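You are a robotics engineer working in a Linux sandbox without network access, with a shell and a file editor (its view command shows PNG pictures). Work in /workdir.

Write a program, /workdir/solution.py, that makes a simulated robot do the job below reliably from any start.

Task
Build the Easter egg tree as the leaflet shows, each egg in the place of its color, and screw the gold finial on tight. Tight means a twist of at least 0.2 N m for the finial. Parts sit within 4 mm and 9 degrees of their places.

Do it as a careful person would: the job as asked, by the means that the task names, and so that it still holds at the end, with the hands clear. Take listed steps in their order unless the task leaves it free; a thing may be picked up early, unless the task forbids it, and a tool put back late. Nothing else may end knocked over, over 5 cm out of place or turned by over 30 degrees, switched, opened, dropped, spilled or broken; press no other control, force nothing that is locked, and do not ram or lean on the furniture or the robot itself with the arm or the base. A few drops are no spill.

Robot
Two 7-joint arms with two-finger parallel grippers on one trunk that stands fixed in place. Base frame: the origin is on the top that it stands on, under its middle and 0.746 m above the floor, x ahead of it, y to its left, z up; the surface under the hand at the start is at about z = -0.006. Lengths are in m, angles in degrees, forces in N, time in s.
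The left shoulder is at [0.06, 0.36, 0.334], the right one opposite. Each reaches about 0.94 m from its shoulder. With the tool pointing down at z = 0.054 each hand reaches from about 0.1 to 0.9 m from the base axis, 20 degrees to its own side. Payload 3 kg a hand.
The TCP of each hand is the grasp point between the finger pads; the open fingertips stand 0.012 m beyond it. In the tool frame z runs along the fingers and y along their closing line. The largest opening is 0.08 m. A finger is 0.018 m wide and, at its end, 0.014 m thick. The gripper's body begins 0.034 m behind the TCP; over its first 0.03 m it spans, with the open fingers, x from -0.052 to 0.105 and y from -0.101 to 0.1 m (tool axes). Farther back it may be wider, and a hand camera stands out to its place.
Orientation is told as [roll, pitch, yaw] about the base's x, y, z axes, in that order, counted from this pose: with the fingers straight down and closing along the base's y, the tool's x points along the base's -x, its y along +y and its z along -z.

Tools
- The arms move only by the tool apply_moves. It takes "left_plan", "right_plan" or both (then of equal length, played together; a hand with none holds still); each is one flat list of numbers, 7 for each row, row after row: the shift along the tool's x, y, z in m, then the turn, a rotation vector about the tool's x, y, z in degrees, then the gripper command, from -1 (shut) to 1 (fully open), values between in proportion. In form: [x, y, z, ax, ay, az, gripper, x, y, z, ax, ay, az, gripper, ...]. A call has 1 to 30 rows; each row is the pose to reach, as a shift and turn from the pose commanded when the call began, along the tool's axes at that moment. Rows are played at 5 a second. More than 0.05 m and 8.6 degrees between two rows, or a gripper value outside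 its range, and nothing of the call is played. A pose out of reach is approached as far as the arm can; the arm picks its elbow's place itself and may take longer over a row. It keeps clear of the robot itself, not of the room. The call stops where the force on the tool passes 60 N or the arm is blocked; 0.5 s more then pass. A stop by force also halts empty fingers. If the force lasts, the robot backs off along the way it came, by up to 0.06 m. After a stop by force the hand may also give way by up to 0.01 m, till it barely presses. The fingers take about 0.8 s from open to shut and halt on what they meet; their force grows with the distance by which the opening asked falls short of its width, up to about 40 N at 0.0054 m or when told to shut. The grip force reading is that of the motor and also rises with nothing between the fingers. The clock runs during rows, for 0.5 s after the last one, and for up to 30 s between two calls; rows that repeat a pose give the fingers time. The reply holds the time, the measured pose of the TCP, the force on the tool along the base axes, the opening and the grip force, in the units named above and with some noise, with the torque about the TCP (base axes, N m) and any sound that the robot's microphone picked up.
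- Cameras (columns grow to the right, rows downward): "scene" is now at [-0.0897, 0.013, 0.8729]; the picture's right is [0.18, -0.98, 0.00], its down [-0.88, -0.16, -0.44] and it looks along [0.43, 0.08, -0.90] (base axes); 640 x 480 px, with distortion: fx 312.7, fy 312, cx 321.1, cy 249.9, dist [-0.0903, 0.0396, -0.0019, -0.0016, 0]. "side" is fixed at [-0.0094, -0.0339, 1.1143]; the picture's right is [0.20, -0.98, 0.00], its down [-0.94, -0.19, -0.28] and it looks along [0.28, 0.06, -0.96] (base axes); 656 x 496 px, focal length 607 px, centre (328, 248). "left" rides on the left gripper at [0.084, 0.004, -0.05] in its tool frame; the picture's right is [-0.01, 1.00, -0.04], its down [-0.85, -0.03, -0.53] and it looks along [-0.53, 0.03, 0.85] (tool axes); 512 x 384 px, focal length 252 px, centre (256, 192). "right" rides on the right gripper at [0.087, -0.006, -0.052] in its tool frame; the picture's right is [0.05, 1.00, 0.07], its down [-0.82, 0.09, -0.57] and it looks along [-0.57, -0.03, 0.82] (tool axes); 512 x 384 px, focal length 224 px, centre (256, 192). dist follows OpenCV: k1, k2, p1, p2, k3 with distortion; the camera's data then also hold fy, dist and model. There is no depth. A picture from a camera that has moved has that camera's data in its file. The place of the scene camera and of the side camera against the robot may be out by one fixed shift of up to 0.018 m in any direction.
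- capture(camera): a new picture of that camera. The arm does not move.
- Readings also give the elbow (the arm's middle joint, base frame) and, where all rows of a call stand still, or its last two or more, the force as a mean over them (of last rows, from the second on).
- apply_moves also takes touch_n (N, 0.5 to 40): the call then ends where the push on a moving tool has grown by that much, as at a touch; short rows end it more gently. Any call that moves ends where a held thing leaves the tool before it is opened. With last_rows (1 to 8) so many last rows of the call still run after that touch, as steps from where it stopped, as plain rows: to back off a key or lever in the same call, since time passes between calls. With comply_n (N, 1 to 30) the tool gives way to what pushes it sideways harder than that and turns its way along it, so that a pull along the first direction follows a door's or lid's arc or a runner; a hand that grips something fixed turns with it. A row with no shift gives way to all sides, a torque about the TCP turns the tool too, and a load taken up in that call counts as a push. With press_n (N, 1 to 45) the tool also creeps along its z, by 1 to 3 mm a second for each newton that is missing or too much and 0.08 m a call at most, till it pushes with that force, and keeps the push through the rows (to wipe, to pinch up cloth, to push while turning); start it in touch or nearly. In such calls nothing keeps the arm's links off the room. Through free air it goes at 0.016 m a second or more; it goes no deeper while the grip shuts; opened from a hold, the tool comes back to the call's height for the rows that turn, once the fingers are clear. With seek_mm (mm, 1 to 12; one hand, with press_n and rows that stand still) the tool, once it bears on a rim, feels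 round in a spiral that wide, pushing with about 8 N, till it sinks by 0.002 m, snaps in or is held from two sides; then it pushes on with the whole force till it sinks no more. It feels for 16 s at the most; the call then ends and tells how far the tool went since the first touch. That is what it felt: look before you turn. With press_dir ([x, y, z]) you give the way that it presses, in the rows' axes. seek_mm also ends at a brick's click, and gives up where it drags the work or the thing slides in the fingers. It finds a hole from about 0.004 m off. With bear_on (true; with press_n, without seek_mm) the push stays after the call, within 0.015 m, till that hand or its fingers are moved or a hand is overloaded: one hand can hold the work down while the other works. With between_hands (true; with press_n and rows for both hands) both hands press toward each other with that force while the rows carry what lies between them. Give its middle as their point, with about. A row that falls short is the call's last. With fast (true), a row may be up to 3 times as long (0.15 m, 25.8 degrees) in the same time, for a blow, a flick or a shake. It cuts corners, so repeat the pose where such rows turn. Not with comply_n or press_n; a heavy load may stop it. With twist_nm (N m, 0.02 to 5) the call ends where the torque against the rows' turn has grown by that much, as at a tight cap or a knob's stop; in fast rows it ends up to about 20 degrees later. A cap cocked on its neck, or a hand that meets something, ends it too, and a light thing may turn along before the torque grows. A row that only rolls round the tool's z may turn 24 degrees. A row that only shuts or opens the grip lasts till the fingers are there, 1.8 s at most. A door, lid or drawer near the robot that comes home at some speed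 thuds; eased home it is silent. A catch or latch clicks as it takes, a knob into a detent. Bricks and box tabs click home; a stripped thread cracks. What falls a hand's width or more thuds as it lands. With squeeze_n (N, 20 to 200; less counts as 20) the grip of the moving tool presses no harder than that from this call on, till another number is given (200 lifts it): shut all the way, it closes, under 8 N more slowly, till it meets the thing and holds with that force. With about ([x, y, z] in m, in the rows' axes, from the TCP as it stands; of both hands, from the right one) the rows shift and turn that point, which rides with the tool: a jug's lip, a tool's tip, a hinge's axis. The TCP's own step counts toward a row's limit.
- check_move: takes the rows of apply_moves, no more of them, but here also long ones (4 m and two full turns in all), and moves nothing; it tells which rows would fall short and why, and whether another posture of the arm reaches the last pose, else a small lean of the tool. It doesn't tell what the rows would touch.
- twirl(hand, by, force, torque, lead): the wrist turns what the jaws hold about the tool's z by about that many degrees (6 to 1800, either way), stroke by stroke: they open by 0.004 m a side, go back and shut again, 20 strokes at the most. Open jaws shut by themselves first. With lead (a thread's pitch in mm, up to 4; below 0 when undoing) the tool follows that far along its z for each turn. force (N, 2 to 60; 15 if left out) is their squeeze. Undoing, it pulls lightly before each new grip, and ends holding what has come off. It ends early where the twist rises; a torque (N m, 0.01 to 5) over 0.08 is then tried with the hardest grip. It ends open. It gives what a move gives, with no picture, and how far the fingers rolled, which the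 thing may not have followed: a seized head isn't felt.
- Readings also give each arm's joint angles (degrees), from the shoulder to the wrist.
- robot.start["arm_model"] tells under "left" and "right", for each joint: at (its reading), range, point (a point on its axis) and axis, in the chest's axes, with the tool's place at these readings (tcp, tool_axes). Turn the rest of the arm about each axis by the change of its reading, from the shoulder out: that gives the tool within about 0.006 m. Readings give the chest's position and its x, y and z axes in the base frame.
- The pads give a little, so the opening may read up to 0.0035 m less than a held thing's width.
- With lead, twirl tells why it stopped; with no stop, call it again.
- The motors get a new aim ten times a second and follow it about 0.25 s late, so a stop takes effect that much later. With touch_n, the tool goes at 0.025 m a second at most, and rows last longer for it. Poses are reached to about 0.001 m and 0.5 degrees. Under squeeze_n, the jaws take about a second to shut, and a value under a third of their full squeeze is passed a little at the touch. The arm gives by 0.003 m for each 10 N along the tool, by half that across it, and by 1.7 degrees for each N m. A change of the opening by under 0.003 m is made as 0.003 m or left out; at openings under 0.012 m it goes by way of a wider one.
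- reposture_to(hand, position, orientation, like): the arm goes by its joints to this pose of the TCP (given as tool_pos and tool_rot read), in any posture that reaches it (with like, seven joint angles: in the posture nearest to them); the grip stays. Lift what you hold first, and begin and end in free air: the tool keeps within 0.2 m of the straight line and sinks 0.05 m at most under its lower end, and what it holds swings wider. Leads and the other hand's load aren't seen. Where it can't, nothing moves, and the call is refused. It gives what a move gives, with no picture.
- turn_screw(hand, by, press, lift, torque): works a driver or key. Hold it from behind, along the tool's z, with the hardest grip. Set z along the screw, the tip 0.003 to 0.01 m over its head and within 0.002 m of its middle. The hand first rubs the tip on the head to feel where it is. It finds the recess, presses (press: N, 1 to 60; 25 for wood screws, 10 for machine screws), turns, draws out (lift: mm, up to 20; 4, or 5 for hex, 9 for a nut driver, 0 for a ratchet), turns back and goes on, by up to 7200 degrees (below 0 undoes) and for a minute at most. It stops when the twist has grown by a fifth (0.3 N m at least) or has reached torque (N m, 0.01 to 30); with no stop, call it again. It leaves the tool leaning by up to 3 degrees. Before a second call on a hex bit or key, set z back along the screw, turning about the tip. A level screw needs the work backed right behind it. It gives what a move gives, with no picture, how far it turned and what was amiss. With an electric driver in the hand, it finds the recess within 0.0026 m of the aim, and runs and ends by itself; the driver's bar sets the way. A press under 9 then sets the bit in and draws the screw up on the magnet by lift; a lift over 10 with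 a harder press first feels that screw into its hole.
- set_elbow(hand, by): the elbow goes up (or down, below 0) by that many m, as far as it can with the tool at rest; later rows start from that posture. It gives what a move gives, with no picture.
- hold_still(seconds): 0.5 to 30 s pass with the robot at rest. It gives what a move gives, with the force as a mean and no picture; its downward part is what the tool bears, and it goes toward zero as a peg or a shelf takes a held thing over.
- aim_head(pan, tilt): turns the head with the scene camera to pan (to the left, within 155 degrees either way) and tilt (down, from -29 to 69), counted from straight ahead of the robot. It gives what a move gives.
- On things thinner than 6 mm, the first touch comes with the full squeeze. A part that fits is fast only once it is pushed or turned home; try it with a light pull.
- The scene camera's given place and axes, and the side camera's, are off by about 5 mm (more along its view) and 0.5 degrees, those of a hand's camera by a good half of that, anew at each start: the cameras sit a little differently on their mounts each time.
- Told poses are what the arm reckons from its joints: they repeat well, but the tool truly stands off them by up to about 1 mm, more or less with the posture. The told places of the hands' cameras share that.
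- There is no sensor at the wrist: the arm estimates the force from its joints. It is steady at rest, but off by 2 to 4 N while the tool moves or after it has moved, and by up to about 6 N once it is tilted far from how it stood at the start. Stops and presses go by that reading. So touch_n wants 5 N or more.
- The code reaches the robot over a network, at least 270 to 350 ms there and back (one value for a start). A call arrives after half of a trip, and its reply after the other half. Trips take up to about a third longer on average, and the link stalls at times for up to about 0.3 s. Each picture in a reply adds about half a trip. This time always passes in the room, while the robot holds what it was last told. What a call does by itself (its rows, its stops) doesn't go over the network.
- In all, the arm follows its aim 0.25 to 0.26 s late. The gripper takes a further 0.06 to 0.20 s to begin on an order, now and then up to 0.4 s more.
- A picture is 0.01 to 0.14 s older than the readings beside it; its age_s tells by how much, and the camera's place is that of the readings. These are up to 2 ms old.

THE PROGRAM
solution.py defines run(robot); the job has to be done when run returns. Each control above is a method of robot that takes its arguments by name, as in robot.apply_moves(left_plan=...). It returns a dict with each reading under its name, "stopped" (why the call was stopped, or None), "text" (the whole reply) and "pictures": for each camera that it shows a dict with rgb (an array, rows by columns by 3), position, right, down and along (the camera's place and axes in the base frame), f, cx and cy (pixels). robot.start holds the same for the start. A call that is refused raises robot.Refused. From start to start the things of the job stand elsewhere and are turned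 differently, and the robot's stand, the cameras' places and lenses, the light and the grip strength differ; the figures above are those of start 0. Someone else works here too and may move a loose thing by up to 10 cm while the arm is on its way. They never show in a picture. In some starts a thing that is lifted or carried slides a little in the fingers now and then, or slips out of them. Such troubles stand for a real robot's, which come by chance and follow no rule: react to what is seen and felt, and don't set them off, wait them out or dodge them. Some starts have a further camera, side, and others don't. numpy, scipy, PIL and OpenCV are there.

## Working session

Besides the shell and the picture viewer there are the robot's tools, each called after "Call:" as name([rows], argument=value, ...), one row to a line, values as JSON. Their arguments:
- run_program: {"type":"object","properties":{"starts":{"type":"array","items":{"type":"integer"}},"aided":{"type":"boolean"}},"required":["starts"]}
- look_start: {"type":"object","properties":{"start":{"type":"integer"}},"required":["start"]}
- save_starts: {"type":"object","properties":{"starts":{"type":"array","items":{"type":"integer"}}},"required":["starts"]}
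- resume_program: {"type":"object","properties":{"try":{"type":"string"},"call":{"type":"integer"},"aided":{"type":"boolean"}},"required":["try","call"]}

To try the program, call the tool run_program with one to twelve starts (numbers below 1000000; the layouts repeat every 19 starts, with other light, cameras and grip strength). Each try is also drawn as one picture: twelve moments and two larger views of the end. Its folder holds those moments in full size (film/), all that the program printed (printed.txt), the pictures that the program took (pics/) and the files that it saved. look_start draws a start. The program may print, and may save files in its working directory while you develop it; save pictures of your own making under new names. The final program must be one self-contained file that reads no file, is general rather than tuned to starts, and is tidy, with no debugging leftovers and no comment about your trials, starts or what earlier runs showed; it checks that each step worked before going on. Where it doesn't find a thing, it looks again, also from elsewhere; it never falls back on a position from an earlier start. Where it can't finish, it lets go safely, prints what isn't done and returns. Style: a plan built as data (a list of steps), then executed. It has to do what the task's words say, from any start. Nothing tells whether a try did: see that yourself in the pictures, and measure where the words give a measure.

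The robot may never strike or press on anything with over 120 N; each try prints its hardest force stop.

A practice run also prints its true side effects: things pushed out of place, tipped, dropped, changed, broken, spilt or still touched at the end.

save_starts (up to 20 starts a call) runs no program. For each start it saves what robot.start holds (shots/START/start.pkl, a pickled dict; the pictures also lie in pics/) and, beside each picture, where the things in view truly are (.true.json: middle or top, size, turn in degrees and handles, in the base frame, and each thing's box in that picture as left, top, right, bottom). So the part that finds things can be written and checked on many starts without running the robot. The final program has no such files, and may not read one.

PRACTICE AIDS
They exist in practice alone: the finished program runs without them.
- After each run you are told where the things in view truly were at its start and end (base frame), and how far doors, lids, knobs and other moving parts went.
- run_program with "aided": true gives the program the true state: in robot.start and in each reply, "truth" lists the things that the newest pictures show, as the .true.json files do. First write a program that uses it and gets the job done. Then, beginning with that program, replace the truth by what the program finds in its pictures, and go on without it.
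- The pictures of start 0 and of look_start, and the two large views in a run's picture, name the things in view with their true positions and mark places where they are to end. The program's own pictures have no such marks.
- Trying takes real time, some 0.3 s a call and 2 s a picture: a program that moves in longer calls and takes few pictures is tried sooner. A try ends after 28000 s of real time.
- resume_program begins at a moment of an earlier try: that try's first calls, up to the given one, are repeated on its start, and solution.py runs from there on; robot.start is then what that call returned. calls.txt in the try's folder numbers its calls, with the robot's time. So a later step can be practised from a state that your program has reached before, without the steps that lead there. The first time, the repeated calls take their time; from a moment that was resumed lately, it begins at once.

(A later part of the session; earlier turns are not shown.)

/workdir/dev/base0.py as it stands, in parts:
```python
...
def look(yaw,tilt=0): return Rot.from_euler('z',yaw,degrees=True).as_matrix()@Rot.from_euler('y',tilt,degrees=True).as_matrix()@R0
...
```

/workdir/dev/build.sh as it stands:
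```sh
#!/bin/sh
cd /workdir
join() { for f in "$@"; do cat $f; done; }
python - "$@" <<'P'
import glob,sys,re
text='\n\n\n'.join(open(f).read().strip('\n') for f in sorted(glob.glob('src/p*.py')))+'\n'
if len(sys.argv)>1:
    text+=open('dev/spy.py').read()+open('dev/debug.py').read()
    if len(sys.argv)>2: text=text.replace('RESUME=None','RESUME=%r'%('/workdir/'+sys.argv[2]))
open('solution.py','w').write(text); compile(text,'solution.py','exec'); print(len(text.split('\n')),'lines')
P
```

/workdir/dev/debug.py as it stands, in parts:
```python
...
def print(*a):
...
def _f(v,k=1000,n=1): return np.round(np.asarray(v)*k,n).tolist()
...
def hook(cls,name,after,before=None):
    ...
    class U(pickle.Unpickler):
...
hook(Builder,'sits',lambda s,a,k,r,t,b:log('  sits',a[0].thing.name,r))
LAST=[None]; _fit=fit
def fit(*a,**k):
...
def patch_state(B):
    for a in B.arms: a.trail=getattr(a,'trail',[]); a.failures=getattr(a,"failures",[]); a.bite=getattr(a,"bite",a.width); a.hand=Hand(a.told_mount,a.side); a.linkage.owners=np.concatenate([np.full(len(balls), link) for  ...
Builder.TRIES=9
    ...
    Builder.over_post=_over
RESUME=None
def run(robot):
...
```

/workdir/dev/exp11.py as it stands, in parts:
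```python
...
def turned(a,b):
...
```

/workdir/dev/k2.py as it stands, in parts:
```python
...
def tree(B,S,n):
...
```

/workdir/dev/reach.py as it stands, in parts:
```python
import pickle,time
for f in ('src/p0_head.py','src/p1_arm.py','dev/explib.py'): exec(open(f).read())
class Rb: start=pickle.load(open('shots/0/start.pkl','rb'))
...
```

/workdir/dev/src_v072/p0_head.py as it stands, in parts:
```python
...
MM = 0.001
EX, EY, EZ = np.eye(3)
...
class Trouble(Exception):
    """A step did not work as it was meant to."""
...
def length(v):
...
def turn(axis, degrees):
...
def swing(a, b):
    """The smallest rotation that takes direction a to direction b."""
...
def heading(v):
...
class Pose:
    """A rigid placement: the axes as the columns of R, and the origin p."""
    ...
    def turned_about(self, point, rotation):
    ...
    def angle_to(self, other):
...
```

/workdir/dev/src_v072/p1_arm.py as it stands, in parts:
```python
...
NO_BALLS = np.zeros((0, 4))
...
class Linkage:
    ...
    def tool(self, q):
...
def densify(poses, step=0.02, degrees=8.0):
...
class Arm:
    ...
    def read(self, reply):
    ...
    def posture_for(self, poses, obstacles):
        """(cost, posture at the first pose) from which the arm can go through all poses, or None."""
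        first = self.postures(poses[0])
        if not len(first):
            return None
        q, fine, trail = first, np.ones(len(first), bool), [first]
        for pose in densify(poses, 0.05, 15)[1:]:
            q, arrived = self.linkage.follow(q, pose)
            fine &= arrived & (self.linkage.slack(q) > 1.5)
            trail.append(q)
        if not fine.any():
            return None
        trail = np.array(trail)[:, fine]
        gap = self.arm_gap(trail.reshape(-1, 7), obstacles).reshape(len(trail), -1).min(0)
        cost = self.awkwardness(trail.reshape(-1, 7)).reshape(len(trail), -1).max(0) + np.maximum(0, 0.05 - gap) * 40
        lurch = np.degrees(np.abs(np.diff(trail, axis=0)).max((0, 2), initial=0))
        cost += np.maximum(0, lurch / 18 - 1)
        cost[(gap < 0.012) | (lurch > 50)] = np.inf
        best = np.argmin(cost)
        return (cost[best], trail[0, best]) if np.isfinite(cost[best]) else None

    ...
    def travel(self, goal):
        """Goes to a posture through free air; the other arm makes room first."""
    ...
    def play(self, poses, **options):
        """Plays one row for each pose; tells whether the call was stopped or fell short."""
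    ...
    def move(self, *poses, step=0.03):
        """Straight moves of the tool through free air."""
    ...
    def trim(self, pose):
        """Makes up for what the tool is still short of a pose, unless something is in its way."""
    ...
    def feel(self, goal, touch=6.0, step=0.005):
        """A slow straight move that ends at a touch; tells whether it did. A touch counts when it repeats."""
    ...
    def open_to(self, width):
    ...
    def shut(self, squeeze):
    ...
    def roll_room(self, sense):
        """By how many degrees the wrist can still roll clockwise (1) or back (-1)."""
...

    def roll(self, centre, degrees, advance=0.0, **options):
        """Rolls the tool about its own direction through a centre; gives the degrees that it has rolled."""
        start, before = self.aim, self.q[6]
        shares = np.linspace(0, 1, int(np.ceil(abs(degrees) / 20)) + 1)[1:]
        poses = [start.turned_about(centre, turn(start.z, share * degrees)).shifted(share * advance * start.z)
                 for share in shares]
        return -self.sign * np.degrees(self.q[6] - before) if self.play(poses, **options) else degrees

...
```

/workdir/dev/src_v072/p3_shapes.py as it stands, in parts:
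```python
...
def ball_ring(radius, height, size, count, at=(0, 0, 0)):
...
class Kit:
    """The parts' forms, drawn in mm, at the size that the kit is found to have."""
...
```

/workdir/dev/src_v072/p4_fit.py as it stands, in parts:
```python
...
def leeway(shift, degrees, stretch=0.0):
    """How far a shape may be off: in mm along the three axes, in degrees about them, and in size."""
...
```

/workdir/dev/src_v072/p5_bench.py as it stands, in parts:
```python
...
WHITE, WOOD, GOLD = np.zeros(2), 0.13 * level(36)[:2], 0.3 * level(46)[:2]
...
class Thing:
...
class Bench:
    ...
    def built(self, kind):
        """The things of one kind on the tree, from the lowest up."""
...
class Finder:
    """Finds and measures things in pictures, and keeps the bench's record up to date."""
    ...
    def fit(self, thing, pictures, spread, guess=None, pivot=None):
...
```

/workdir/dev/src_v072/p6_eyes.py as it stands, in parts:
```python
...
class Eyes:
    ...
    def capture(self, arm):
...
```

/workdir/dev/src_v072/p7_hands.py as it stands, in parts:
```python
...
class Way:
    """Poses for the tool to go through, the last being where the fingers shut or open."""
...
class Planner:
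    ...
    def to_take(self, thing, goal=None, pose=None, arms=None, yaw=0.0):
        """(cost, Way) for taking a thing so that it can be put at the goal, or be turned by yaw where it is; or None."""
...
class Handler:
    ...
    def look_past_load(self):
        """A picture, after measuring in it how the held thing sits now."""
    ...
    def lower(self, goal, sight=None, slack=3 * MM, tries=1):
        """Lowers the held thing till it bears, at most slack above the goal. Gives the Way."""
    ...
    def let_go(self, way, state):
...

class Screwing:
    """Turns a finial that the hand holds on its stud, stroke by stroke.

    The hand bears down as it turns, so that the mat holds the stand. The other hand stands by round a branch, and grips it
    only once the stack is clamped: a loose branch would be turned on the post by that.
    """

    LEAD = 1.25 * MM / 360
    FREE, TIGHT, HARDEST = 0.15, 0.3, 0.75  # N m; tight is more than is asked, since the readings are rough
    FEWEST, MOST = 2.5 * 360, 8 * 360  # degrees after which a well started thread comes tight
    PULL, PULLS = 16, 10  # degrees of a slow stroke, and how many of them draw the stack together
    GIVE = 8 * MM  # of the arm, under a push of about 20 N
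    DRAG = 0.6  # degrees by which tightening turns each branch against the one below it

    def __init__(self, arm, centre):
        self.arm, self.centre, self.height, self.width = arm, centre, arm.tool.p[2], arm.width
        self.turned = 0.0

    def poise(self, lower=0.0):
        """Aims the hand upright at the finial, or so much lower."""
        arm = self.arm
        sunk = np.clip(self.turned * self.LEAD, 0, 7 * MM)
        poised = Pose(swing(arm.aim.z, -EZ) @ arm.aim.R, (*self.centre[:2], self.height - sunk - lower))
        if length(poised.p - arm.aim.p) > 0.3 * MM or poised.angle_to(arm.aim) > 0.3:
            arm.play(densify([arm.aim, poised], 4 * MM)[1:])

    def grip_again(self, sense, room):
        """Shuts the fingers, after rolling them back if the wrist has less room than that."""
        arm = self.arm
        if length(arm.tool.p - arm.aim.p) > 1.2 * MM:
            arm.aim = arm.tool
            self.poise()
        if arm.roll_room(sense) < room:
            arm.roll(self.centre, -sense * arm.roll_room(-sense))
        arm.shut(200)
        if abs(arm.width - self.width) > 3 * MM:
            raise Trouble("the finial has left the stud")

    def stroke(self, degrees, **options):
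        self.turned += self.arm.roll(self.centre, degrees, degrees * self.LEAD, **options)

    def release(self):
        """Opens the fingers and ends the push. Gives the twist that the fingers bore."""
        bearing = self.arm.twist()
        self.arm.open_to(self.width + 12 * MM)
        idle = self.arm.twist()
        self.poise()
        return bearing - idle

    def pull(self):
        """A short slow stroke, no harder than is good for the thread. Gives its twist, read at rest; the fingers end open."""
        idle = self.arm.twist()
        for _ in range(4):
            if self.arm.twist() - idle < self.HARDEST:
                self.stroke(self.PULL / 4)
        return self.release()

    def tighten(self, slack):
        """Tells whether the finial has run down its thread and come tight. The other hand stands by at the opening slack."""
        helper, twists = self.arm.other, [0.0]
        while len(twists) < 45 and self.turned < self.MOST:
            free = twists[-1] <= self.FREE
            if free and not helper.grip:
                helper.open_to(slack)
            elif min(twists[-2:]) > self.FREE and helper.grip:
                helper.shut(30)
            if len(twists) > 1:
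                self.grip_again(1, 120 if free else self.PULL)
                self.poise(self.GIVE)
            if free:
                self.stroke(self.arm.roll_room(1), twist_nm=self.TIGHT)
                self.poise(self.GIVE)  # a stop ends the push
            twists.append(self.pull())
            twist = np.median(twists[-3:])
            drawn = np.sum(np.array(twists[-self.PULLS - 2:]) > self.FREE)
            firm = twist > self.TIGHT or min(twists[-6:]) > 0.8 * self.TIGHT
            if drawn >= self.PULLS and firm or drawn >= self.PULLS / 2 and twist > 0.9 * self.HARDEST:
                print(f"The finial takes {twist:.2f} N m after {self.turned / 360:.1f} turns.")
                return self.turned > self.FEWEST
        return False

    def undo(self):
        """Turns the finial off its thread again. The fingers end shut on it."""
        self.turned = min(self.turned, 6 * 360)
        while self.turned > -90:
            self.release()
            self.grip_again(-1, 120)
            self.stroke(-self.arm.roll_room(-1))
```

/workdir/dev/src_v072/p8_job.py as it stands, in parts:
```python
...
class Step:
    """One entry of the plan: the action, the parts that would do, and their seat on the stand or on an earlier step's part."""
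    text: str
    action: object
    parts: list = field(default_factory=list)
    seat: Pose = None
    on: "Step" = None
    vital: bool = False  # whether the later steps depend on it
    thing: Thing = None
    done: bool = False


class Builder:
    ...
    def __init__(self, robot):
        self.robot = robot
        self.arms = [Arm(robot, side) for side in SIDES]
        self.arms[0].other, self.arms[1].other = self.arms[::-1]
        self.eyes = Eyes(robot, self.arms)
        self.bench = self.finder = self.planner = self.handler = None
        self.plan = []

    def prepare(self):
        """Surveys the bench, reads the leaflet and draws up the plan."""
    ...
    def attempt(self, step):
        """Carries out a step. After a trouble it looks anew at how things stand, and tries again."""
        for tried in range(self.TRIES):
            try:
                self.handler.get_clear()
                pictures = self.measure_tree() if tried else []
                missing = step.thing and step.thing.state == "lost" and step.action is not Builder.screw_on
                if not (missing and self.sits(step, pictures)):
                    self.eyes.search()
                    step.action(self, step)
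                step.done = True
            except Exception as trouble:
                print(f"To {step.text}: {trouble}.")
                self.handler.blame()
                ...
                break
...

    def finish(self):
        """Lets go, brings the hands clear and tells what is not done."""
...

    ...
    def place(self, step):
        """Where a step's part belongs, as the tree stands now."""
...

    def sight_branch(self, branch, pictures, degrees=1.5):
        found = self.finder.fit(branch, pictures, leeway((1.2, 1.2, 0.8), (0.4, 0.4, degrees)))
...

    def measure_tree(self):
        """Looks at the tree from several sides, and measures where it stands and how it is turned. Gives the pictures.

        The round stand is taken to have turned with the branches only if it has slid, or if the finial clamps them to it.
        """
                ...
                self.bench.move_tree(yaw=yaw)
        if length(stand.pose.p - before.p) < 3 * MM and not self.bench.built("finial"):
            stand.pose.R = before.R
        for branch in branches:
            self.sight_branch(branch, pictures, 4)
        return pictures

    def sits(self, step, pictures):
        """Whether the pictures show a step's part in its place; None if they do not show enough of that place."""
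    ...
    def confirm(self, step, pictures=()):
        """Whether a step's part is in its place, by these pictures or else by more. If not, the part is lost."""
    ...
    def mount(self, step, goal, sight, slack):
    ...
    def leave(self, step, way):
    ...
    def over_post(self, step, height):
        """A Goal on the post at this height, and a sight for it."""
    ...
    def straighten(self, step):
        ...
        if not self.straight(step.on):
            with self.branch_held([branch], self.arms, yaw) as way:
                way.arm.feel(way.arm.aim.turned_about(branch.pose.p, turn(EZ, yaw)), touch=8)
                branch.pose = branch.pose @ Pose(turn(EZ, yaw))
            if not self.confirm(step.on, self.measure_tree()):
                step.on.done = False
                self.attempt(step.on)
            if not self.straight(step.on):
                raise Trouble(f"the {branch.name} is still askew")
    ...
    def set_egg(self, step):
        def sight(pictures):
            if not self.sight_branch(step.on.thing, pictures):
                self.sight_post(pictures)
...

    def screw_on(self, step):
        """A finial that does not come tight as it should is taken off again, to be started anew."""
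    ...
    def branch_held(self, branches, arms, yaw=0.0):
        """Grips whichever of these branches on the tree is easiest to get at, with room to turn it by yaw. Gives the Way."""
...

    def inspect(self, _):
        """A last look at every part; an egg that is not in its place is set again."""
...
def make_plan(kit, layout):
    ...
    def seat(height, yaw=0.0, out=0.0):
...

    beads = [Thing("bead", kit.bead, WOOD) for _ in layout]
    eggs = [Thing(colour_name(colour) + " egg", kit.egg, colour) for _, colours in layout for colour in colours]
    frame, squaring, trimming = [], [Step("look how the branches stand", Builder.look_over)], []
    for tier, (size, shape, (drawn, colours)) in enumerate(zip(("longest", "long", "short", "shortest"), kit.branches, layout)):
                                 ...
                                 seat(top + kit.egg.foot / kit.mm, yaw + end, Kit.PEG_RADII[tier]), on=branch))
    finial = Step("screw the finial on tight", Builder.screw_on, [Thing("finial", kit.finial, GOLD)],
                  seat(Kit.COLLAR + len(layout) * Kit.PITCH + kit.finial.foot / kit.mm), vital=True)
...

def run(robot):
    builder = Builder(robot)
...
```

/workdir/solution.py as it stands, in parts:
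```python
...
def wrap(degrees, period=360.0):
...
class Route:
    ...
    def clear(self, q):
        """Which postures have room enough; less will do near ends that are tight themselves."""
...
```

```bash
cd /workdir && cat dev/ed.py && grep -l "no free hand" runs/*/printed.txt | tr '\n' ' '; cat > dev/e_tmp.py <<'E'
import re
def edit(path, pairs):
    s=open(path).read()
    for a,b in pairs:
        if isinstance(a,tuple):
            i=s.index(a[0]); j=s.index(a[1],i) if a[1] else len(s); s=s[:i]+b+s[j:]
        else:
            assert s.count(a)==1,(s.count(a),a); s=s.replace(a,b)
    open(path,'w').write(s)

edit('src/p7_hands.py',[(('class Screwing:',None),'''class Screwing:
    """Turns a finial that the hand grips on its stud, stroke by stroke. The hand bears down, so that the mat holds the stand."""

    LEAD = 1.25 * MM / 360
    FREE, SNUG, TIGHT, HARDEST = 0.15, 0.22, 0.3, 0.75  # N m; tight is more than is asked, since the readings are rough
    FEWEST, MOST = 3.3 * 360, 8 * 360  # degrees for which a well started finial runs free
    PULL, PULLS = 16, 8  # degrees of a short pull, and how many of them draw the stack together
    LIGHT, FIRM = 8 * MM, 11 * MM  # the arm's give under pushes of about 18 and 25 N
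    DRAG = 0.7  # degrees by which tightening turns each branch against the one below it

    def __init__(self, arm, centre):
        self.arm, self.centre, self.height, self.width = arm, centre, arm.tool.p[2], arm.width
        self.turned = 0.0

    def poise(self, lower=0.0):
        """Aims the hand upright at the finial, or so much lower."""
        arm = self.arm
        sunk = np.clip(self.turned * self.LEAD, 0, 7 * MM)
        poised = Pose(swing(arm.aim.z, -EZ) @ arm.aim.R, (*self.centre[:2], self.height - sunk - lower))
        if length(poised.p - arm.aim.p) > 0.3 * MM or poised.angle_to(arm.aim) > 0.3:
            arm.play(densify([arm.aim, poised], 4 * MM)[1:])

    def take_hold(self, sense, room, push):
        """Shuts the fingers and bears down. Open fingers roll back first if the wrist has less room than that."""
        arm = self.arm
        if length(arm.tool.p - arm.aim.p) > 1.2 * MM:
            arm.aim = arm.tool
            self.poise()
        if arm.grip and arm.roll_room(sense) < room:
            arm.roll(self.centre, -sense * arm.roll_room(-sense))
        arm.shut(200)
        if abs(arm.width - self.width) > 3 * MM:
            raise Trouble("the finial has left the stud")
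        self.poise(push)

    def stroke(self, degrees):
        self.turned += self.arm.roll(self.centre, degrees, degrees * self.LEAD)

    def release(self):
        """Opens the fingers and ends the push. Gives the twist that the fingers bore."""
        bearing = self.arm.twist()
        self.arm.open_to(self.width + 12 * MM)
        idle = self.arm.twist()
        self.poise()
        return bearing - idle

    def pull(self, degrees, stroke, hardest, push):
        """Turns with one grip, by so many degrees at most, feeling the twist after each stroke. Gives the last twist."""
        self.take_hold(1, min(degrees, 120), push)
        idle = self.arm.twist()
        for _ in range(int(min(degrees, self.arm.roll_room(1)) // stroke)):
            if self.arm.twist() - idle < hardest:
                self.stroke(stroke)
        return self.release()

    def run_down(self, most, stroke):
        """Turns the finial while it runs free, up to so many degrees in all. Tells whether it has begun to bear."""
        for _ in range(40):
            if self.turned + stroke > most:
                break
            pulls = (most - self.turned, stroke), (self.PULL / 2, self.PULL / 4)
            if all(self.pull(*sizes, self.SNUG, self.FIRM) > self.FREE for sizes in pulls):
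                return True
        return False

    def tighten(self):
        """Draws the stack together while the other hand holds the tree. Tells whether the finial has come tight."""
        twists = [0.0]
        while len(twists) < 40:
            twists.append(self.pull(self.PULL, self.PULL / 4, self.HARDEST, self.LIGHT))
            twist = np.median(twists[-3:])
            drawn = np.sum(np.array(twists[-self.PULLS - 2:]) > self.FREE)
            firm = twist > self.TIGHT or min(twists[-6:]) > 0.8 * self.TIGHT
            if drawn >= self.PULLS and firm or drawn >= self.PULLS / 2 and twist > 0.9 * self.HARDEST:
                print(f"The finial takes {twist:.2f} N m.")
                return True
        return False

    def undo(self):
        """Turns the finial off its thread again. The fingers end shut on it."""
        for _ in range(10):
            if self.turned > -90:
                self.release()
                self.take_hold(-1, 120, self.LIGHT)
                self.stroke(-self.arm.roll_room(-1))
        self.poise()
''')])
edit('src/p1_arm.py',[('advance=0.0, **options):','advance=0.0):'),('if self.play(poses, **options) else degrees','if self.play(poses) else degrees')])
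edit('src/p8_job.py',[
('''    thing: Thing = None
    done''','''    thing: Thing = None
    tried: int = 0
    done'''),
('''        self.plan = []
''','''        self.plan = []
        self.turned_whole = False  # whether the tree was last handled by its finial, which turns the stand too
'''),
('''        for tried in range(self.TRIES):''','''        for step.tried in range(self.TRIES):'''),
('''if tried else []
                missing = step.thing and step.thing.state == "lost" and step.action is not Builder.screw_on
                if not (missing and self.sits(step, pictures)):''','''if step.tried else []
                if not (step.thing and step.thing.state == "lost" and self.sits(step, pictures)):'''),
('''    def finish(self):''','''    def ensure(self, step):
        """Carries out an earlier step again if its part is no longer in its place."""
        step.done = self.confirm(step, self.measure_tree())
        if not (step.done or self.attempt(step)):
            raise Trouble(f"the {step.thing.name} is not in its place")

    def finish(self):'''),
(('    def sight_branch(','    def measure_tree'),'''    def sight_part(self, part, pictures, degrees=1.5):
        found = self.finder.fit(part, pictures, leeway((1.2, 1.2, 0.8), (0.4, 0.4, degrees)))
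        if found.support > Finder.SURE:
            part.pose = found.pose
        return found.support > Finder.SURE

'''),
("only if it has slid, or if the finial clamps them to it.","only if it has slid, or if the finial was turned."),
('''and not self.bench.built("finial"):''','and not self.turned_whole:'),
('self.sight_branch(branch, pictures, 4)','self.sight_part(branch, pictures, 4)'),
('self.sight_branch(step.on.thing, pictures)','self.sight_part(step.on.thing, pictures)'),
('''            return None
        if found.support <''','''            return None
        if thing.kind == "finial":  # it may be anywhere along its thread
            place.p[2] += np.clip(found.pose.p[2] - place.p[2], -3 * MM, 3 * MM)
        if found.support <'''),
('''            with self.branch_held([branch], self.arms, yaw) as way:
''','''            self.turned_whole = False
            with self.part_held([branch], self.arms, yaw=yaw) as way:
'''),
('''            if not self.confirm(step.on, self.measure_tree()):
                step.on.done = False
                self.attempt(step.on)
''','''            self.ensure(step.on)
'''),
(('    def screw_on(','    def inspect('),'''    def over_stud(self, step):
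        return self.over_post(step, step.seat.p[2] + Kit.THREAD / 2 * self.bench.kit.mm)

    def start_finial(self, step):
        """Gives the finial its first turns. One that binds, or does not sink, is taken off again to be started anew."""
        way = self.mount(step, *self.over_stud(step), slack=3 * MM)
        screwing, self.turned_whole = Screwing(way.arm, step.thing.pose.p), True
        try:
            binds = screwing.run_down(Screwing.FEWEST, stroke=40)
            self.handler.look_past_load()
            amiss = binds or step.thing.pose.p[2] > screwing.centre[2] - MM
            if amiss:
                screwing.undo()
        except Exception:
            self.handler.let_go(way, "lost")
            raise
        if amiss:
            raise Trouble("the finial does not run down its thread")
        self.leave(step, way)

    def tighten_finial(self, step):
        """One hand runs the finial down, and only then the other one takes hold: a loose branch would be turned by that."""
        if step.tried:
            self.ensure(step.on)
        finial, arm = step.on.thing, min(self.arms, key=lambda arm: arm.parked)
        with self.part_held([finial], [arm.other] if step.tried else self.arms, goal=self.over_stud(step.on)[0]) as way:
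            screwing, self.turned_whole = Screwing(way.arm, finial.pose.p), True
            if screwing.run_down(Screwing.MOST, stroke=Screwing.PULL):
                with self.tree_held(way.arm.other):
                    step.done = screwing.tighten()
        if not step.done:
            raise Trouble("the finial does not come tight")

    @contextmanager
    def tree_held(self, arm):
        """Holds the tree by the end of a low branch, so that it does not turn with the finial."""
        turner = arm.other
        turner.staying, turner.load = True, np.vstack([ball_ring(0.085, z, 0.032, 18) for z in (-0.062, -0.12)])
        try:
            with self.part_held(self.bench.built("branch")[:2], [arm]):
                yield
        finally:
            turner.staying, turner.load = False, NO_BALLS

    @contextmanager
    def part_held(self, parts, arms, **purpose):
        """Grips whichever of these parts on the tree is easiest to get at for the purpose (see to_take). Gives the Way."""
        def sighted_path():
            self.sight_part(part, [self.eyes.capture(arm)], 2 if part.kind == "branch" else 0)
            return [part.pose @ before.inv @ pose for pose in way.path]

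        ways = [(*found, part) for part in parts if (found := self.planner.to_take(part, arms=arms, **purpose))]
        if not ways:
            raise Trouble(f"no free hand can reach the {parts[0].name}")
        _, way, part = min(ways, key=lambda entry: entry[0])
        arm, before, self.handler.way = way.arm, part.pose, way
        arm.open_to(way.opening)
        arm.travel(way.posture)
        start, near, grip = sighted_path()
        try:
            if arm.feel(near, touch=8) or arm.feel(grip, touch=8):
                raise Trouble(f"the hand met something on its way to the {part.name}")
            start, near, grip = sighted_path()
            arm.trim(grip)
            arm.shut(30)
            if abs(arm.width - way.width) > 5 * MM:
                raise Trouble(f"the fingers did not close on the {part.name}")
            yield way
        finally:
            arm.open_to(way.opening)
            rolled = turn(EZ, heading(arm.aim.y) - heading(grip.y))
            arm.move(*(pose.turned_about(part.pose.p, rolled) for pose in (near, start)), step=0.014)

'''),
('''    frame, squaring, trimming = [], [Step("look how the branches stand", Builder.look_over)], []''','''    frame, squaring, trimming = [], [], []'''),
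('''    beads = [Thing("bead"''','''    def look():
        return Step("look how the branches stand", Builder.look_over)

    beads = [Thing("bead"'''),
(('    finial = Step("screw the finial','def run('),'''    finial = Step("start the finial on its thread", Builder.start_finial, [Thing("finial", kit.finial, GOLD)],
                  seat(Kit.COLLAR + len(layout) * Kit.PITCH + Kit.THREAD / 2 + kit.finial.foot / kit.mm), vital=True)
    return [Step("clear the ground round the stand", Builder.clear_ground), *frame, look(), finial, look(), *squaring,
            Step("screw the finial tight", Builder.tighten_finial, on=finial, vital=True), look(), *trimming,
            Step("look the tree over", Builder.inspect)]


'''),
])
E
python -m dev.e_tmp; grep -n "COLLAR" src/p3_shapes.py; grep -n "finial" src/p3_shapes.py; grep -n "def built" -A3 src/p5_bench.py; grep -n "def __matmul__" -A3 src/p0_head.py; grep -n "def arrive" -A8 src/p1_arm.py
```

```text
import glob
def sub(old,new,count=1):
    hits=[f for f in sorted(glob.glob('/workdir/src/p*.py'))+['/workdir/dev/debug.py','/workdir/dev/spy.py'] if old in open(f).read()]
    assert len(hits)==1,(hits,old)
    t=open(hits[0]).read(); assert t.count(old)==count,(t.count(old),old)
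    open(hits[0],'w').write(t.replace(old,new))
118:    COLLAR, PITCH, POST, STUD, BAR, PEG = 48, 38, 198, 208, 10, 10
143:        post = [section + height * EZ for height in np.linspace(self.COLLAR, self.POST - 4, 12)]
144:        layers = [[lathe([(78.1, 0), (78.1, 15.5), (70.9, 23.4)], count=96)], [lathe([(16.8, 34), (16.8, self.COLLAR)])],
137:        self.finial = Shape("finial", [[lathe([(12.1, -18), (15, -14), *rounded(self.FINIAL, 18)])]],
73:    def built(self, kind):
74-        """The things of one kind on the tree, from the lowest up."""
75-        return sorted((thing for thing in self.having("built") if thing.kind == kind), key=lambda thing: thing.pose.p[2])
76-
75:    def __matmul__(self, other):
76-        return Pose(self.R @ other.R, self.R @ other.p + self.p)
77-
78-    def __call__(self, points):
401:    def arrive(self, pose):
402-        self.check_load()
403-        if self.reply["stopped"] or length(self.tool.p - pose.p) > 4 * MM or self.tool.angle_to(pose) > 2:
404-            self.aim = self.tool
405-            raise Trouble(f"the {self.side} arm did not arrive: {self.reply['stopped'] or 'it fell short'}")
406-        self.aim = pose
407-
408-    def play(self, poses, **options):
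409-        """Plays one row for each pose; tells whether the call was stopped or fell short."""
```

```bash
cd /workdir && sed -i 's/COLLAR, PITCH, POST, STUD, BAR, PEG = 48, 38, 198, 208, 10, 10/COLLAR, PITCH, POST, STUD, THREAD, BAR, PEG = 48, 38, 198, 208, 6, 10, 10/' src/p3_shapes.py && python - <<'E'
s=open('dev/debug.py').read()
s=s.replace("LAST=[None]; _fit=fit","""PULLS=[]
hook(Screwing,'pull',lambda s,a,k,r,t,b:PULLS.append('%.0f:%.2f'%(s.turned,r)))
def _down(s,a,k,r,t,b): _print('down',r,*PULLS); PULLS.clear()
hook(Screwing,'run_down',_down)
def _tight(s,a,k,r,t,b):
    _print('tight',*[p.split(':')[1] for p in PULLS],'at %.0f'%s.turned); PULLS.clear(); R=SPY[0]; T=s.arm
    if not R.truth: return
    head=R.last['head pan, tilt']; R.aim_head(pan=150,tilt=-20); R.capture(camera='scene'); T.roll(s.centre,-T.roll_room(-1))
    for k in range(5):
        R.capture(camera=T.side); U={u['name'].split()[0]:u for u in R.truth}
        if 'tree' in U: break
        T.roll(s.centre,min(60,T.roll_room(1)))
    _print('TRUE',*['%s %.1f'%(n,wrap(U[n]['yaw']-heading(BUILD[0].bench.mat.x),90)) for n in('tree','longest','long','short','shortest') if n in U]); R.aim_head(pan=head[0],tilt=head[1])
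hook(Screwing,'tighten',_tight)
P0=[]
def _meas(s,a,k,r,t,b):
    m=heading(s.bench.mat.x); P0.append(s.bench.stand.pose.p)
    _print('meas',SPY[0].tag[:18],'st %.1f |'%wrap(heading(s.bench.stand.pose.x)-m,90),*['%.1f'%wrap(heading(t.pose.x)-m,90) for t in s.bench.built('branch')],_f((P0[-1]-P0[0])[:2]))
hook(Builder,'measure_tree',_meas)
LAST=[None]; _fit=fit""")
s=s.replace("a.trail=getattr(a,'trail',[]);","B.turned_whole=getattr(B,'turned_whole',False); a.trail=getattr(a,'trail',[]);")
s=s.replace("RESUME=None","""SHORT=True
if SHORT:
    _mp=make_plan
    def make_plan(*a):
        plan=_mp(*a)
        for st in plan:
            if st.action in(Builder.set_egg,Builder.inspect): st.action=skip
        return plan
def skip(*a): pass
RESUME=None""",1)
open('dev/debug.py','w').write(s)
E
dev/build.sh debug; python -m pyflakes solution.py 2>/dev/null | head
```

```text
2659 lines
```

Call:
run_program(starts=[215,222], aided=true)

```text
start 215: the program ran to its end; ended at 1087 s after 669 calls; force stops 0; side effects: none; picture: runs/081_start215/film.png
truly, at the start (base frame, m): longest branch middle [0.327, 0.301, 0.027], turned 98.0 degrees; spacer bead middle [0.491, -0.166, 0.019], turned -145.0 degrees; pink peg egg middle [0.437, -0.236, 0.027], turned -34.0 degrees; blue peg egg middle [0.349, -0.367, 0.013], turned 177.0 degrees; long branch middle [0.43, 0.318, 0.027], turned 94.0 degrees; spacer bead middle [0.198, 0.197, 0.019], turned -60.0 degrees; yellow peg egg middle [0.525, -0.034, 0.016], turned 44.0 degrees; green peg egg middle [0.576, -0.239, 0.013], turned 76.0 degrees; short branch middle [0.248, 0.294, 0.027], turned 86.0 degrees; spacer bead middle [0.524, -0.3, 0.019], turned 35.0 degrees; blue peg egg middle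 [0.315, -0.071, 0.027], turned 175.0 degrees; pink peg egg middle [0.205, 0.29, 0.027], turned 96.0 degrees; shortest branch middle [0.377, 0.292, 0.027], turned 93.0 degrees; spacer bead middle [0.205, -0.142, 0.019], turned 161.0 degrees; green peg egg middle [0.293, -0.154, 0.027], turned 21.0 degrees; yellow peg egg middle [0.351, -0.141, 0.027], turned 173.0 degrees
truly, at the end (base frame, m): longest branch middle [0.375, 0.066, 0.06], turned 90.0 degrees; spacer bead middle [0.375, 0.066, 0.109], turned -139.0 degrees; pink peg egg middle [0.437, -0.236, 0.027], turned -34.0 degrees; blue peg egg middle [0.349, -0.367, 0.013], turned 177.0 degrees; long branch middle [0.375, 0.066, 0.096], turned 179.0 degrees; spacer bead middle [0.375, 0.066, 0.18], turned 42.0 degrees; yellow peg egg middle [0.435, -0.121, 0.02], turned -127.0 degrees; green peg egg middle [0.576, -0.239, 0.013], turned 76.0 degrees; short branch middle [0.375, 0.066, 0.132], turned 88.0 degrees; spacer bead middle [0.375, 0.066, 0.074], turned 46.0 degrees; blue peg egg middle [0.316, -0.071, 0.027], turned 175.0 degrees; pink peg egg middle [0.205, 0.29, 0.027], turned 96.0 degrees; shortest branch middle [0.375, 0.066, 0.167], turned -2.0 degrees; spacer bead middle [0.375, 0.066, 0.145], turned -20.0 degrees; green peg egg middle [0.294, -0.155, 0.027], turned 21.0 degrees; yellow peg egg middle [0.351, -0.142, 0.027], turned 173.0 degrees
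meas look how the branc st -0.0 | 0.7 1.0 0.6 1.5 [0.0, 0.0]
down False 200:-0.02 440:0.01 680:-0.01 920:-0.05 1160:-0.03
meas look how the branc st -4.3 | -3.6 -3.2 -3.3 -3.2 [1.1, 0.1]
down True 208:0.10 448:-0.04 464:-0.01 688:-0.04 928:-0.03 1072:0.41 1076:0.40
The finial takes 0.40 N m.
tight 0.18 0.19 0.25 0.35 0.34 0.27 0.40 0.49 at 1204
TRUE longest -5.1 long -6.1 short -7.1 shortest -7.1
meas look how the branc st -4.8 | -5.7 -5.8 -6.9 -7.4 [3.3, -0.8]
The tree is built and its finial is tight.
wall 1702 robot 1593 calls 669 rss 390

start 222: the program ran to its end; ended at 1122 s after 706 calls; force stops 0; side effects: none; picture: runs/081_start222/film.png
truly, at the start (base frame, m): longest branch middle [0.347, 0.275, 0.027], turned 93.0 degrees; spacer bead middle [0.365, -0.072, 0.019], turned 14.0 degrees; pink peg egg middle [0.55, -0.352, 0.019], turned 111.0 degrees; blue peg egg middle [0.515, -0.015, 0.027], turned 139.0 degrees; long branch middle [0.462, 0.291, 0.027], turned 103.0 degrees; spacer bead middle [0.194, -0.093, 0.011], turned 27.0 degrees; yellow peg egg middle [0.36, -0.236, 0.027], turned 64.0 degrees; green peg egg middle [0.23, -0.155, 0.027], turned 152.0 degrees; short branch middle [0.279, 0.284, 0.027], turned 99.0 degrees; spacer bead middle [0.168, 0.162, 0.011], turned -103.0 degrees; blue peg egg middle [0.51, -0.293, 0.027], turned 104.0 degrees; pink peg egg middle [0.498, -0.362, 0.019], turned 100.0 degrees; shortest branch middle [0.404, 0.29, 0.027], turned 89.0 degrees; spacer bead middle [0.194, 0.227, 0.019], turned 3.0 degrees; green peg egg middle [0.383, -0.32, 0.027], turned 90.0 degrees; yellow peg egg middle [0.521, -0.143, 0.027], turned -5.0 degrees
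truly, at the end (base frame, m): longest branch middle [0.388, 0.05, 0.061], turned 95.0 degrees; spacer bead middle [0.389, 0.05, 0.111], turned 176.0 degrees; pink peg egg middle [0.55, -0.352, 0.019], turned 111.0 degrees; blue peg egg middle [0.441, -0.147, 0.027], turned 124.0 degrees; long branch middle [0.388, 0.049, 0.098], turned 5.0 degrees; spacer bead middle [0.389, 0.05, 0.184], turned -137.0 degrees; yellow peg egg middle [0.36, -0.236, 0.027], turned 64.0 degrees; green peg egg middle [0.23, -0.155, 0.027], turned 152.0 degrees; short branch middle [0.389, 0.05, 0.134], turned -85.0 degrees; spacer bead middle [0.389, 0.049, 0.147], turned 112.0 degrees; blue peg egg middle [0.511, -0.293, 0.027], turned 104.0 degrees; pink peg egg middle [0.498, -0.362, 0.019], turned 100.0 degrees; shortest branch middle [0.389, 0.05, 0.17], turned -175.0 degrees; spacer bead middle [0.389, 0.05, 0.075], turned -78.0 degrees; green peg egg middle [0.384, -0.32, 0.027], turned 90.0 degrees; yellow peg egg middle [0.521, -0.143, 0.027], turned -5.0 degrees
meas look how the branc st 0.0 | -0.1 0.4 2.1 2.3 [0.0, 0.0]
down False 200:-0.07 440:0.10 680:-0.09 920:0.07 1160:-0.01
meas look how the branc st -0.3 | -0.4 0.3 1.3 -1.6 [-0.7, -0.0]
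meas keep the shortest  st -0.3 | -0.5 0.2 1.2 2.6 [-0.8, -0.0]
down True 208:-0.22 448:0.07 704:-0.03 720:0.48 724:0.55
The finial takes 0.67 N m.
tight 0.04 0.13 0.26 0.31 0.37 0.45 0.54 0.67 0.79 0.61 at 880
TRUE longest -1.1 long -1.1 short -1.1 shortest -1.1
meas look how the branc st -1.0 | -1.1 -1.1 -1.4 -1.2 [0.7, 0.5]
The tree is built and its finial is tight.
wall 1769 robot 1677 calls 706 rss 446
```

```bash
cd /workdir; uptime; for r in 081_start215 081_start222; do echo == $r; sed -n '/STEP start the finial/,$p' runs/$r/log.txt | grep -E "STEP|in hand|sits|fit finial|to_take|====" | grep -v "set the\|done keep\|STEP keep" | cut -c1-150 | head -32; done; ls runs/081_start215/pics | tail -1; timeout 300 python -m dev.g4 081_start215 70 300 480 520 999
```

```text
 10:54:02 up 1 day, 14:25,  0 users,  load average: 0.01, 0.03, 0.06
== 081_start215
==== STEP start the finial on its thread call 339
  to_take finial  None 0.5s
  to_take finial  (1.03, 'left', [282.3, -245.0, 23.4], 'tilt 15') 0.7s
  to_take finial  (1.03, 'left', [282.3, -245.0, 23.4], 'tilt 15') 0.7s
  to_take finial ghost (1.94, 'left', [281.3, -246.7, 27.2], 'tilt 0') 1.1s
  to_take finial  (6.83, 'right', [283.4, -240.2, 22.6], 'tilt -25') 5.0s
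    fit finial sup 0.47 n 58 d [-1.1, 0.6, -0.1] 3.5
    fit finial sup 0.46 n 58 d [-0.8, 0.4, -0.1] 1.1
    fit finial sup 0.00 n 0 d [0.0, 0.0, 0.0] 0.0
    fit finial sup 0.00 n 0 d [0.0, 0.0, 0.0] 0.0
    in hand True sup 0.44/0.57 d [-6.9, 0.3, 5.7] [0.0, 0.4, -0.0]  0.1s
    in hand True sup 0.57/0.59 d [-0.2, 0.1, 0.1] [-0.0, 0.5, -0.0]  0.1s
  to_take finial  (1.9, 'left', [279.6, -247.4, 25.1], 'tilt 0') 0.7s
    fit finial sup 0.67 n 57 d [-0.5, -1.6, 1.1] 0.0
    fit finial sup 0.67 n 57 d [-0.1, -1.4, 1.5] 0.0
    fit finial sup 0.75 n 101 d [0.5, 0.4, 0.2] 0.0
    fit finial sup 0.74 n 101 d [0.4, 0.4, 0.2] 0.0
    in hand True sup 0.76/0.78 d [0.0, 0.2, -0.4] [-0.1, 0.2, 0.0]  0.3s
    in hand True sup 0.88/0.88 d [0.0, 0.1, 0.0] [-0.1, 0.0, -0.0]  0.2s
    in hand True sup 0.74/0.74 d [0.7, -0.0, 0.5] [0.0, 0.1, 0.0]  0.2s
    in hand True sup 0.67/0.69 d [0.9, -0.0, 1.0] [0.2, 0.3, -0.0]  0.2s
    fit finial sup 0.67 n 59 d [0.4, -0.2, -1.2] 1.0
  sits finial True
==== done start the finial on its thread 309s 
==== STEP look how the branches stand call 448
==== done look how the branches stand 8s 
==== STEP screw the finial tight call 454
  to_take finial  (0.68, 'left', [373.9, 67.2, 216.1], 'tilt 0') 0.6s
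    fit finial sup 0.53 n 57 d [0.6, -0.4, 0.3] 0.1
    fit finial sup 0.79 n 103 d [-0.8, 0.1, 1.7] 0.1
  to_take longest branch  (7.04, 'right', [375.8, -50.9, 61.9], 'tilt 60') 1.1s
  to_take long branch  None 0.3s
== 081_start222
==== STEP start the finial on its thread call 355
  to_take finial  None 0.4s
  to_take finial  (1.47, 'left', [269.7, -241.1, 24.6], 'tilt -5') 1.1s
  to_take finial  (1.47, 'left', [269.7, -241.1, 24.6], 'tilt -5') 1.0s
  to_take finial ghost (1.0, 'left', [319.2, -144.1, 27.8], 'tilt 0') 0.3s
  to_take finial  (7.28, 'left', [269.7, -241.1, 22.6], 'tilt -25') 5.7s
    fit finial sup 0.75 n 72 d [-1.8, -0.8, 0.2] 0.5
    fit finial sup 0.75 n 72 d [-1.7, -0.6, 0.1] 0.4
    fit finial sup 0.81 n 107 d [0.3, -0.0, -0.7] 0.3
    fit finial sup 0.81 n 107 d [0.3, -0.0, -0.7] 0.6
    in hand True sup 0.85/0.86 d [0.1, 0.9, 0.0] [0.1, 0.0, 0.2]  0.1s
  to_take finial  (1.18, 'left', [318.7, -150.8, 26.7], 'tilt 0') 0.2s
    fit finial sup 0.77 n 73 d [-0.1, 1.2, 1.2] 0.0
    fit finial sup 0.78 n 73 d [-0.0, 1.2, 1.1] 0.0
    fit finial sup 0.80 n 110 d [-0.1, 0.2, 0.3] 0.0
    fit finial sup 0.79 n 109 d [-0.1, 0.2, 0.3] 0.0
    in hand True sup 0.89/0.89 d [-0.5, 0.7, -0.1] [-0.1, -0.1, 0.0]  0.2s
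    in hand True sup 0.89/0.90 d [0.0, 0.1, -0.0] [0.0, -0.1, -0.0]  0.2s
    in hand True sup 0.65/0.68 d [0.4, -0.0, 1.1] [-0.1, -0.1, 0.0]  0.2s
    in hand True sup 0.74/0.75 d [-0.0, -0.0, 0.9] [0.2, 0.2, 0.0]  0.3s
    fit finial sup 0.70 n 75 d [-1.3, -1.0, -0.8] 0.2
  sits finial True
==== done start the finial on its thread 368s 
==== STEP look how the branches stand call 473
==== done look how the branches stand 9s 
  to_take shortest branch  (1.33, 'left', [419.4, 52.4, 168.9], 'tilt 40') 0.1s
  sits shortest branch True
==== STEP screw the finial tight call 502
  to_take finial  (0.74, 'left', [387.0, 48.9, 222.3], 'tilt 0') 0.5s
    fit finial sup 0.67 n 72 d [-0.3, 0.5, -0.4] 0.0
    fit finial sup 0.75 n 109 d [0.1, 0.2, -0.0] 0.2
  to_take longest branch  (7.09, 'right', [398.3, -70.9, 61.7], 'tilt 60') 0.6s
722_scene.png
70 300 52 stand 0.5 (0.59) [ 0.44  -0.281 -0.088] 0.42
300 480 30 stand 0.7 (0.27) [ 1.092 -0.6    0.034] 0.34
480 520 7 stand -2.9 (0.34) [ 2.16  -0.348 -0.084] 0.34
520 999 10 stand -5.0 (0.29) [ 3.996 -1.124  0.258] 0.34
```

```bash
cd /workdir; ls runs/081_start222/state_35*; dev/build.sh debug runs/081_start222/state_355.pkl && cat >> solution.py <<'E'
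_rd=Screwing.run_down; ONCE=[1,1]
def _rd2(s,most,stroke):
    if ONCE[0]: ONCE[0]=0; _rd(s,500,stroke); return True
    return _rd(s,most,stroke)
Screwing.run_down=_rd2
_th=Builder.tree_held
def _th2(s,arm):
    if ONCE[1]: ONCE[1]=0; raise Trouble('forced')
    return _th(s,arm)
Builder.tree_held=_th2
E
```

```text
runs/081_start222/state_355.pkl
2659 lines
```

Call:
resume_program(try="081_start222", call=355, aided=true)

```text
start 222: the program ran to its end; ended at 1285 s after 445 calls; force stops 0; side effects: none; picture: runs/082_start222/film.png
truly, at the start (base frame, m): longest branch middle [0.347, 0.275, 0.027], turned 93.0 degrees; spacer bead middle [0.365, -0.072, 0.019], turned 14.0 degrees; pink peg egg middle [0.55, -0.352, 0.019], turned 111.0 degrees; blue peg egg middle [0.515, -0.015, 0.027], turned 139.0 degrees; long branch middle [0.462, 0.291, 0.027], turned 103.0 degrees; spacer bead middle [0.194, -0.093, 0.011], turned 27.0 degrees; yellow peg egg middle [0.36, -0.236, 0.027], turned 64.0 degrees; green peg egg middle [0.23, -0.155, 0.027], turned 152.0 degrees; short branch middle [0.279, 0.284, 0.027], turned 99.0 degrees; spacer bead middle [0.168, 0.162, 0.011], turned -103.0 degrees; blue peg egg middle [0.51, -0.293, 0.027], turned 104.0 degrees; pink peg egg middle [0.498, -0.362, 0.019], turned 100.0 degrees; shortest branch middle [0.404, 0.29, 0.027], turned 89.0 degrees; spacer bead middle [0.194, 0.227, 0.019], turned 3.0 degrees; green peg egg middle [0.383, -0.32, 0.027], turned 90.0 degrees; yellow peg egg middle [0.521, -0.143, 0.027], turned -5.0 degrees
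truly, at the end (base frame, m): longest branch middle [0.39, 0.046, 0.061], turned 87.0 degrees; spacer bead middle [0.39, 0.046, 0.111], turned 171.0 degrees; pink peg egg middle [0.55, -0.352, 0.019], turned 111.0 degrees; blue peg egg middle [0.441, -0.147, 0.027], turned 124.0 degrees; long branch middle [0.39, 0.045, 0.098], turned -4.0 degrees; spacer bead middle [0.39, 0.046, 0.184], turned -158.0 degrees; yellow peg egg middle [0.36, -0.236, 0.027], turned 64.0 degrees; green peg egg middle [0.23, -0.155, 0.027], turned 152.0 degrees; short branch middle [0.39, 0.046, 0.134], turned -94.0 degrees; spacer bead middle [0.39, 0.046, 0.147], turned 99.0 degrees; blue peg egg middle [0.51, -0.293, 0.027], turned 104.0 degrees; pink peg egg middle [0.498, -0.362, 0.019], turned 100.0 degrees; shortest branch middle [0.39, 0.045, 0.17], turned 174.0 degrees; spacer bead middle [0.39, 0.046, 0.075], turned -87.0 degrees; green peg egg middle [0.383, -0.32, 0.027], turned 90.0 degrees; yellow peg egg middle [0.521, -0.143, 0.027], turned -5.0 degrees
down False 240:-0.05 480:0.01
To start the finial on its thread: the finial does not run down its thread.
meas start the finial o st 0.0 | -0.1 0.4 0.9 0.6 [0.0, 0.0]
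down False 40:0.14 280:0.14 520:-0.02 760:-0.12 840:0.08 1000:-0.04 1160:0.06
The finial is hard to make out in the hand.
meas start the finial o st -8.2 | -8.3 -8.1 -7.7 -8.2 [2.5, -2.3]
meas look how the branc st -8.2 | -8.2 -8.1 -7.6 -8.2 [2.5, -2.2]
down True 208:-0.18 304:0.08 464:0.10 720:0.20 728:0.51
To screw the finial tight: forced.
meas screw the finial t st -8.7 | -8.8 -8.8 -8.6 -9.3 [3.5, -2.6]
meas screw the finial t st -8.7 | -8.8 -8.7 -8.6 -9.3 [3.3, -2.5]
down True 16:0.52 20:0.64
The finial takes 0.44 N m.
tight 0.18 0.25 0.44 0.47 0.27 0.38 0.44 0.58 at 148
TRUE longest -9.1 long -10.1 short -10.1 shortest -12.1
meas look how the branc st -9.0 | -9.3 -10.0 -10.4 -11.9 [2.1, -1.9]
The tree is built and its finial is tight.
wall 1261 robot 1235 calls 800 rss 251
```

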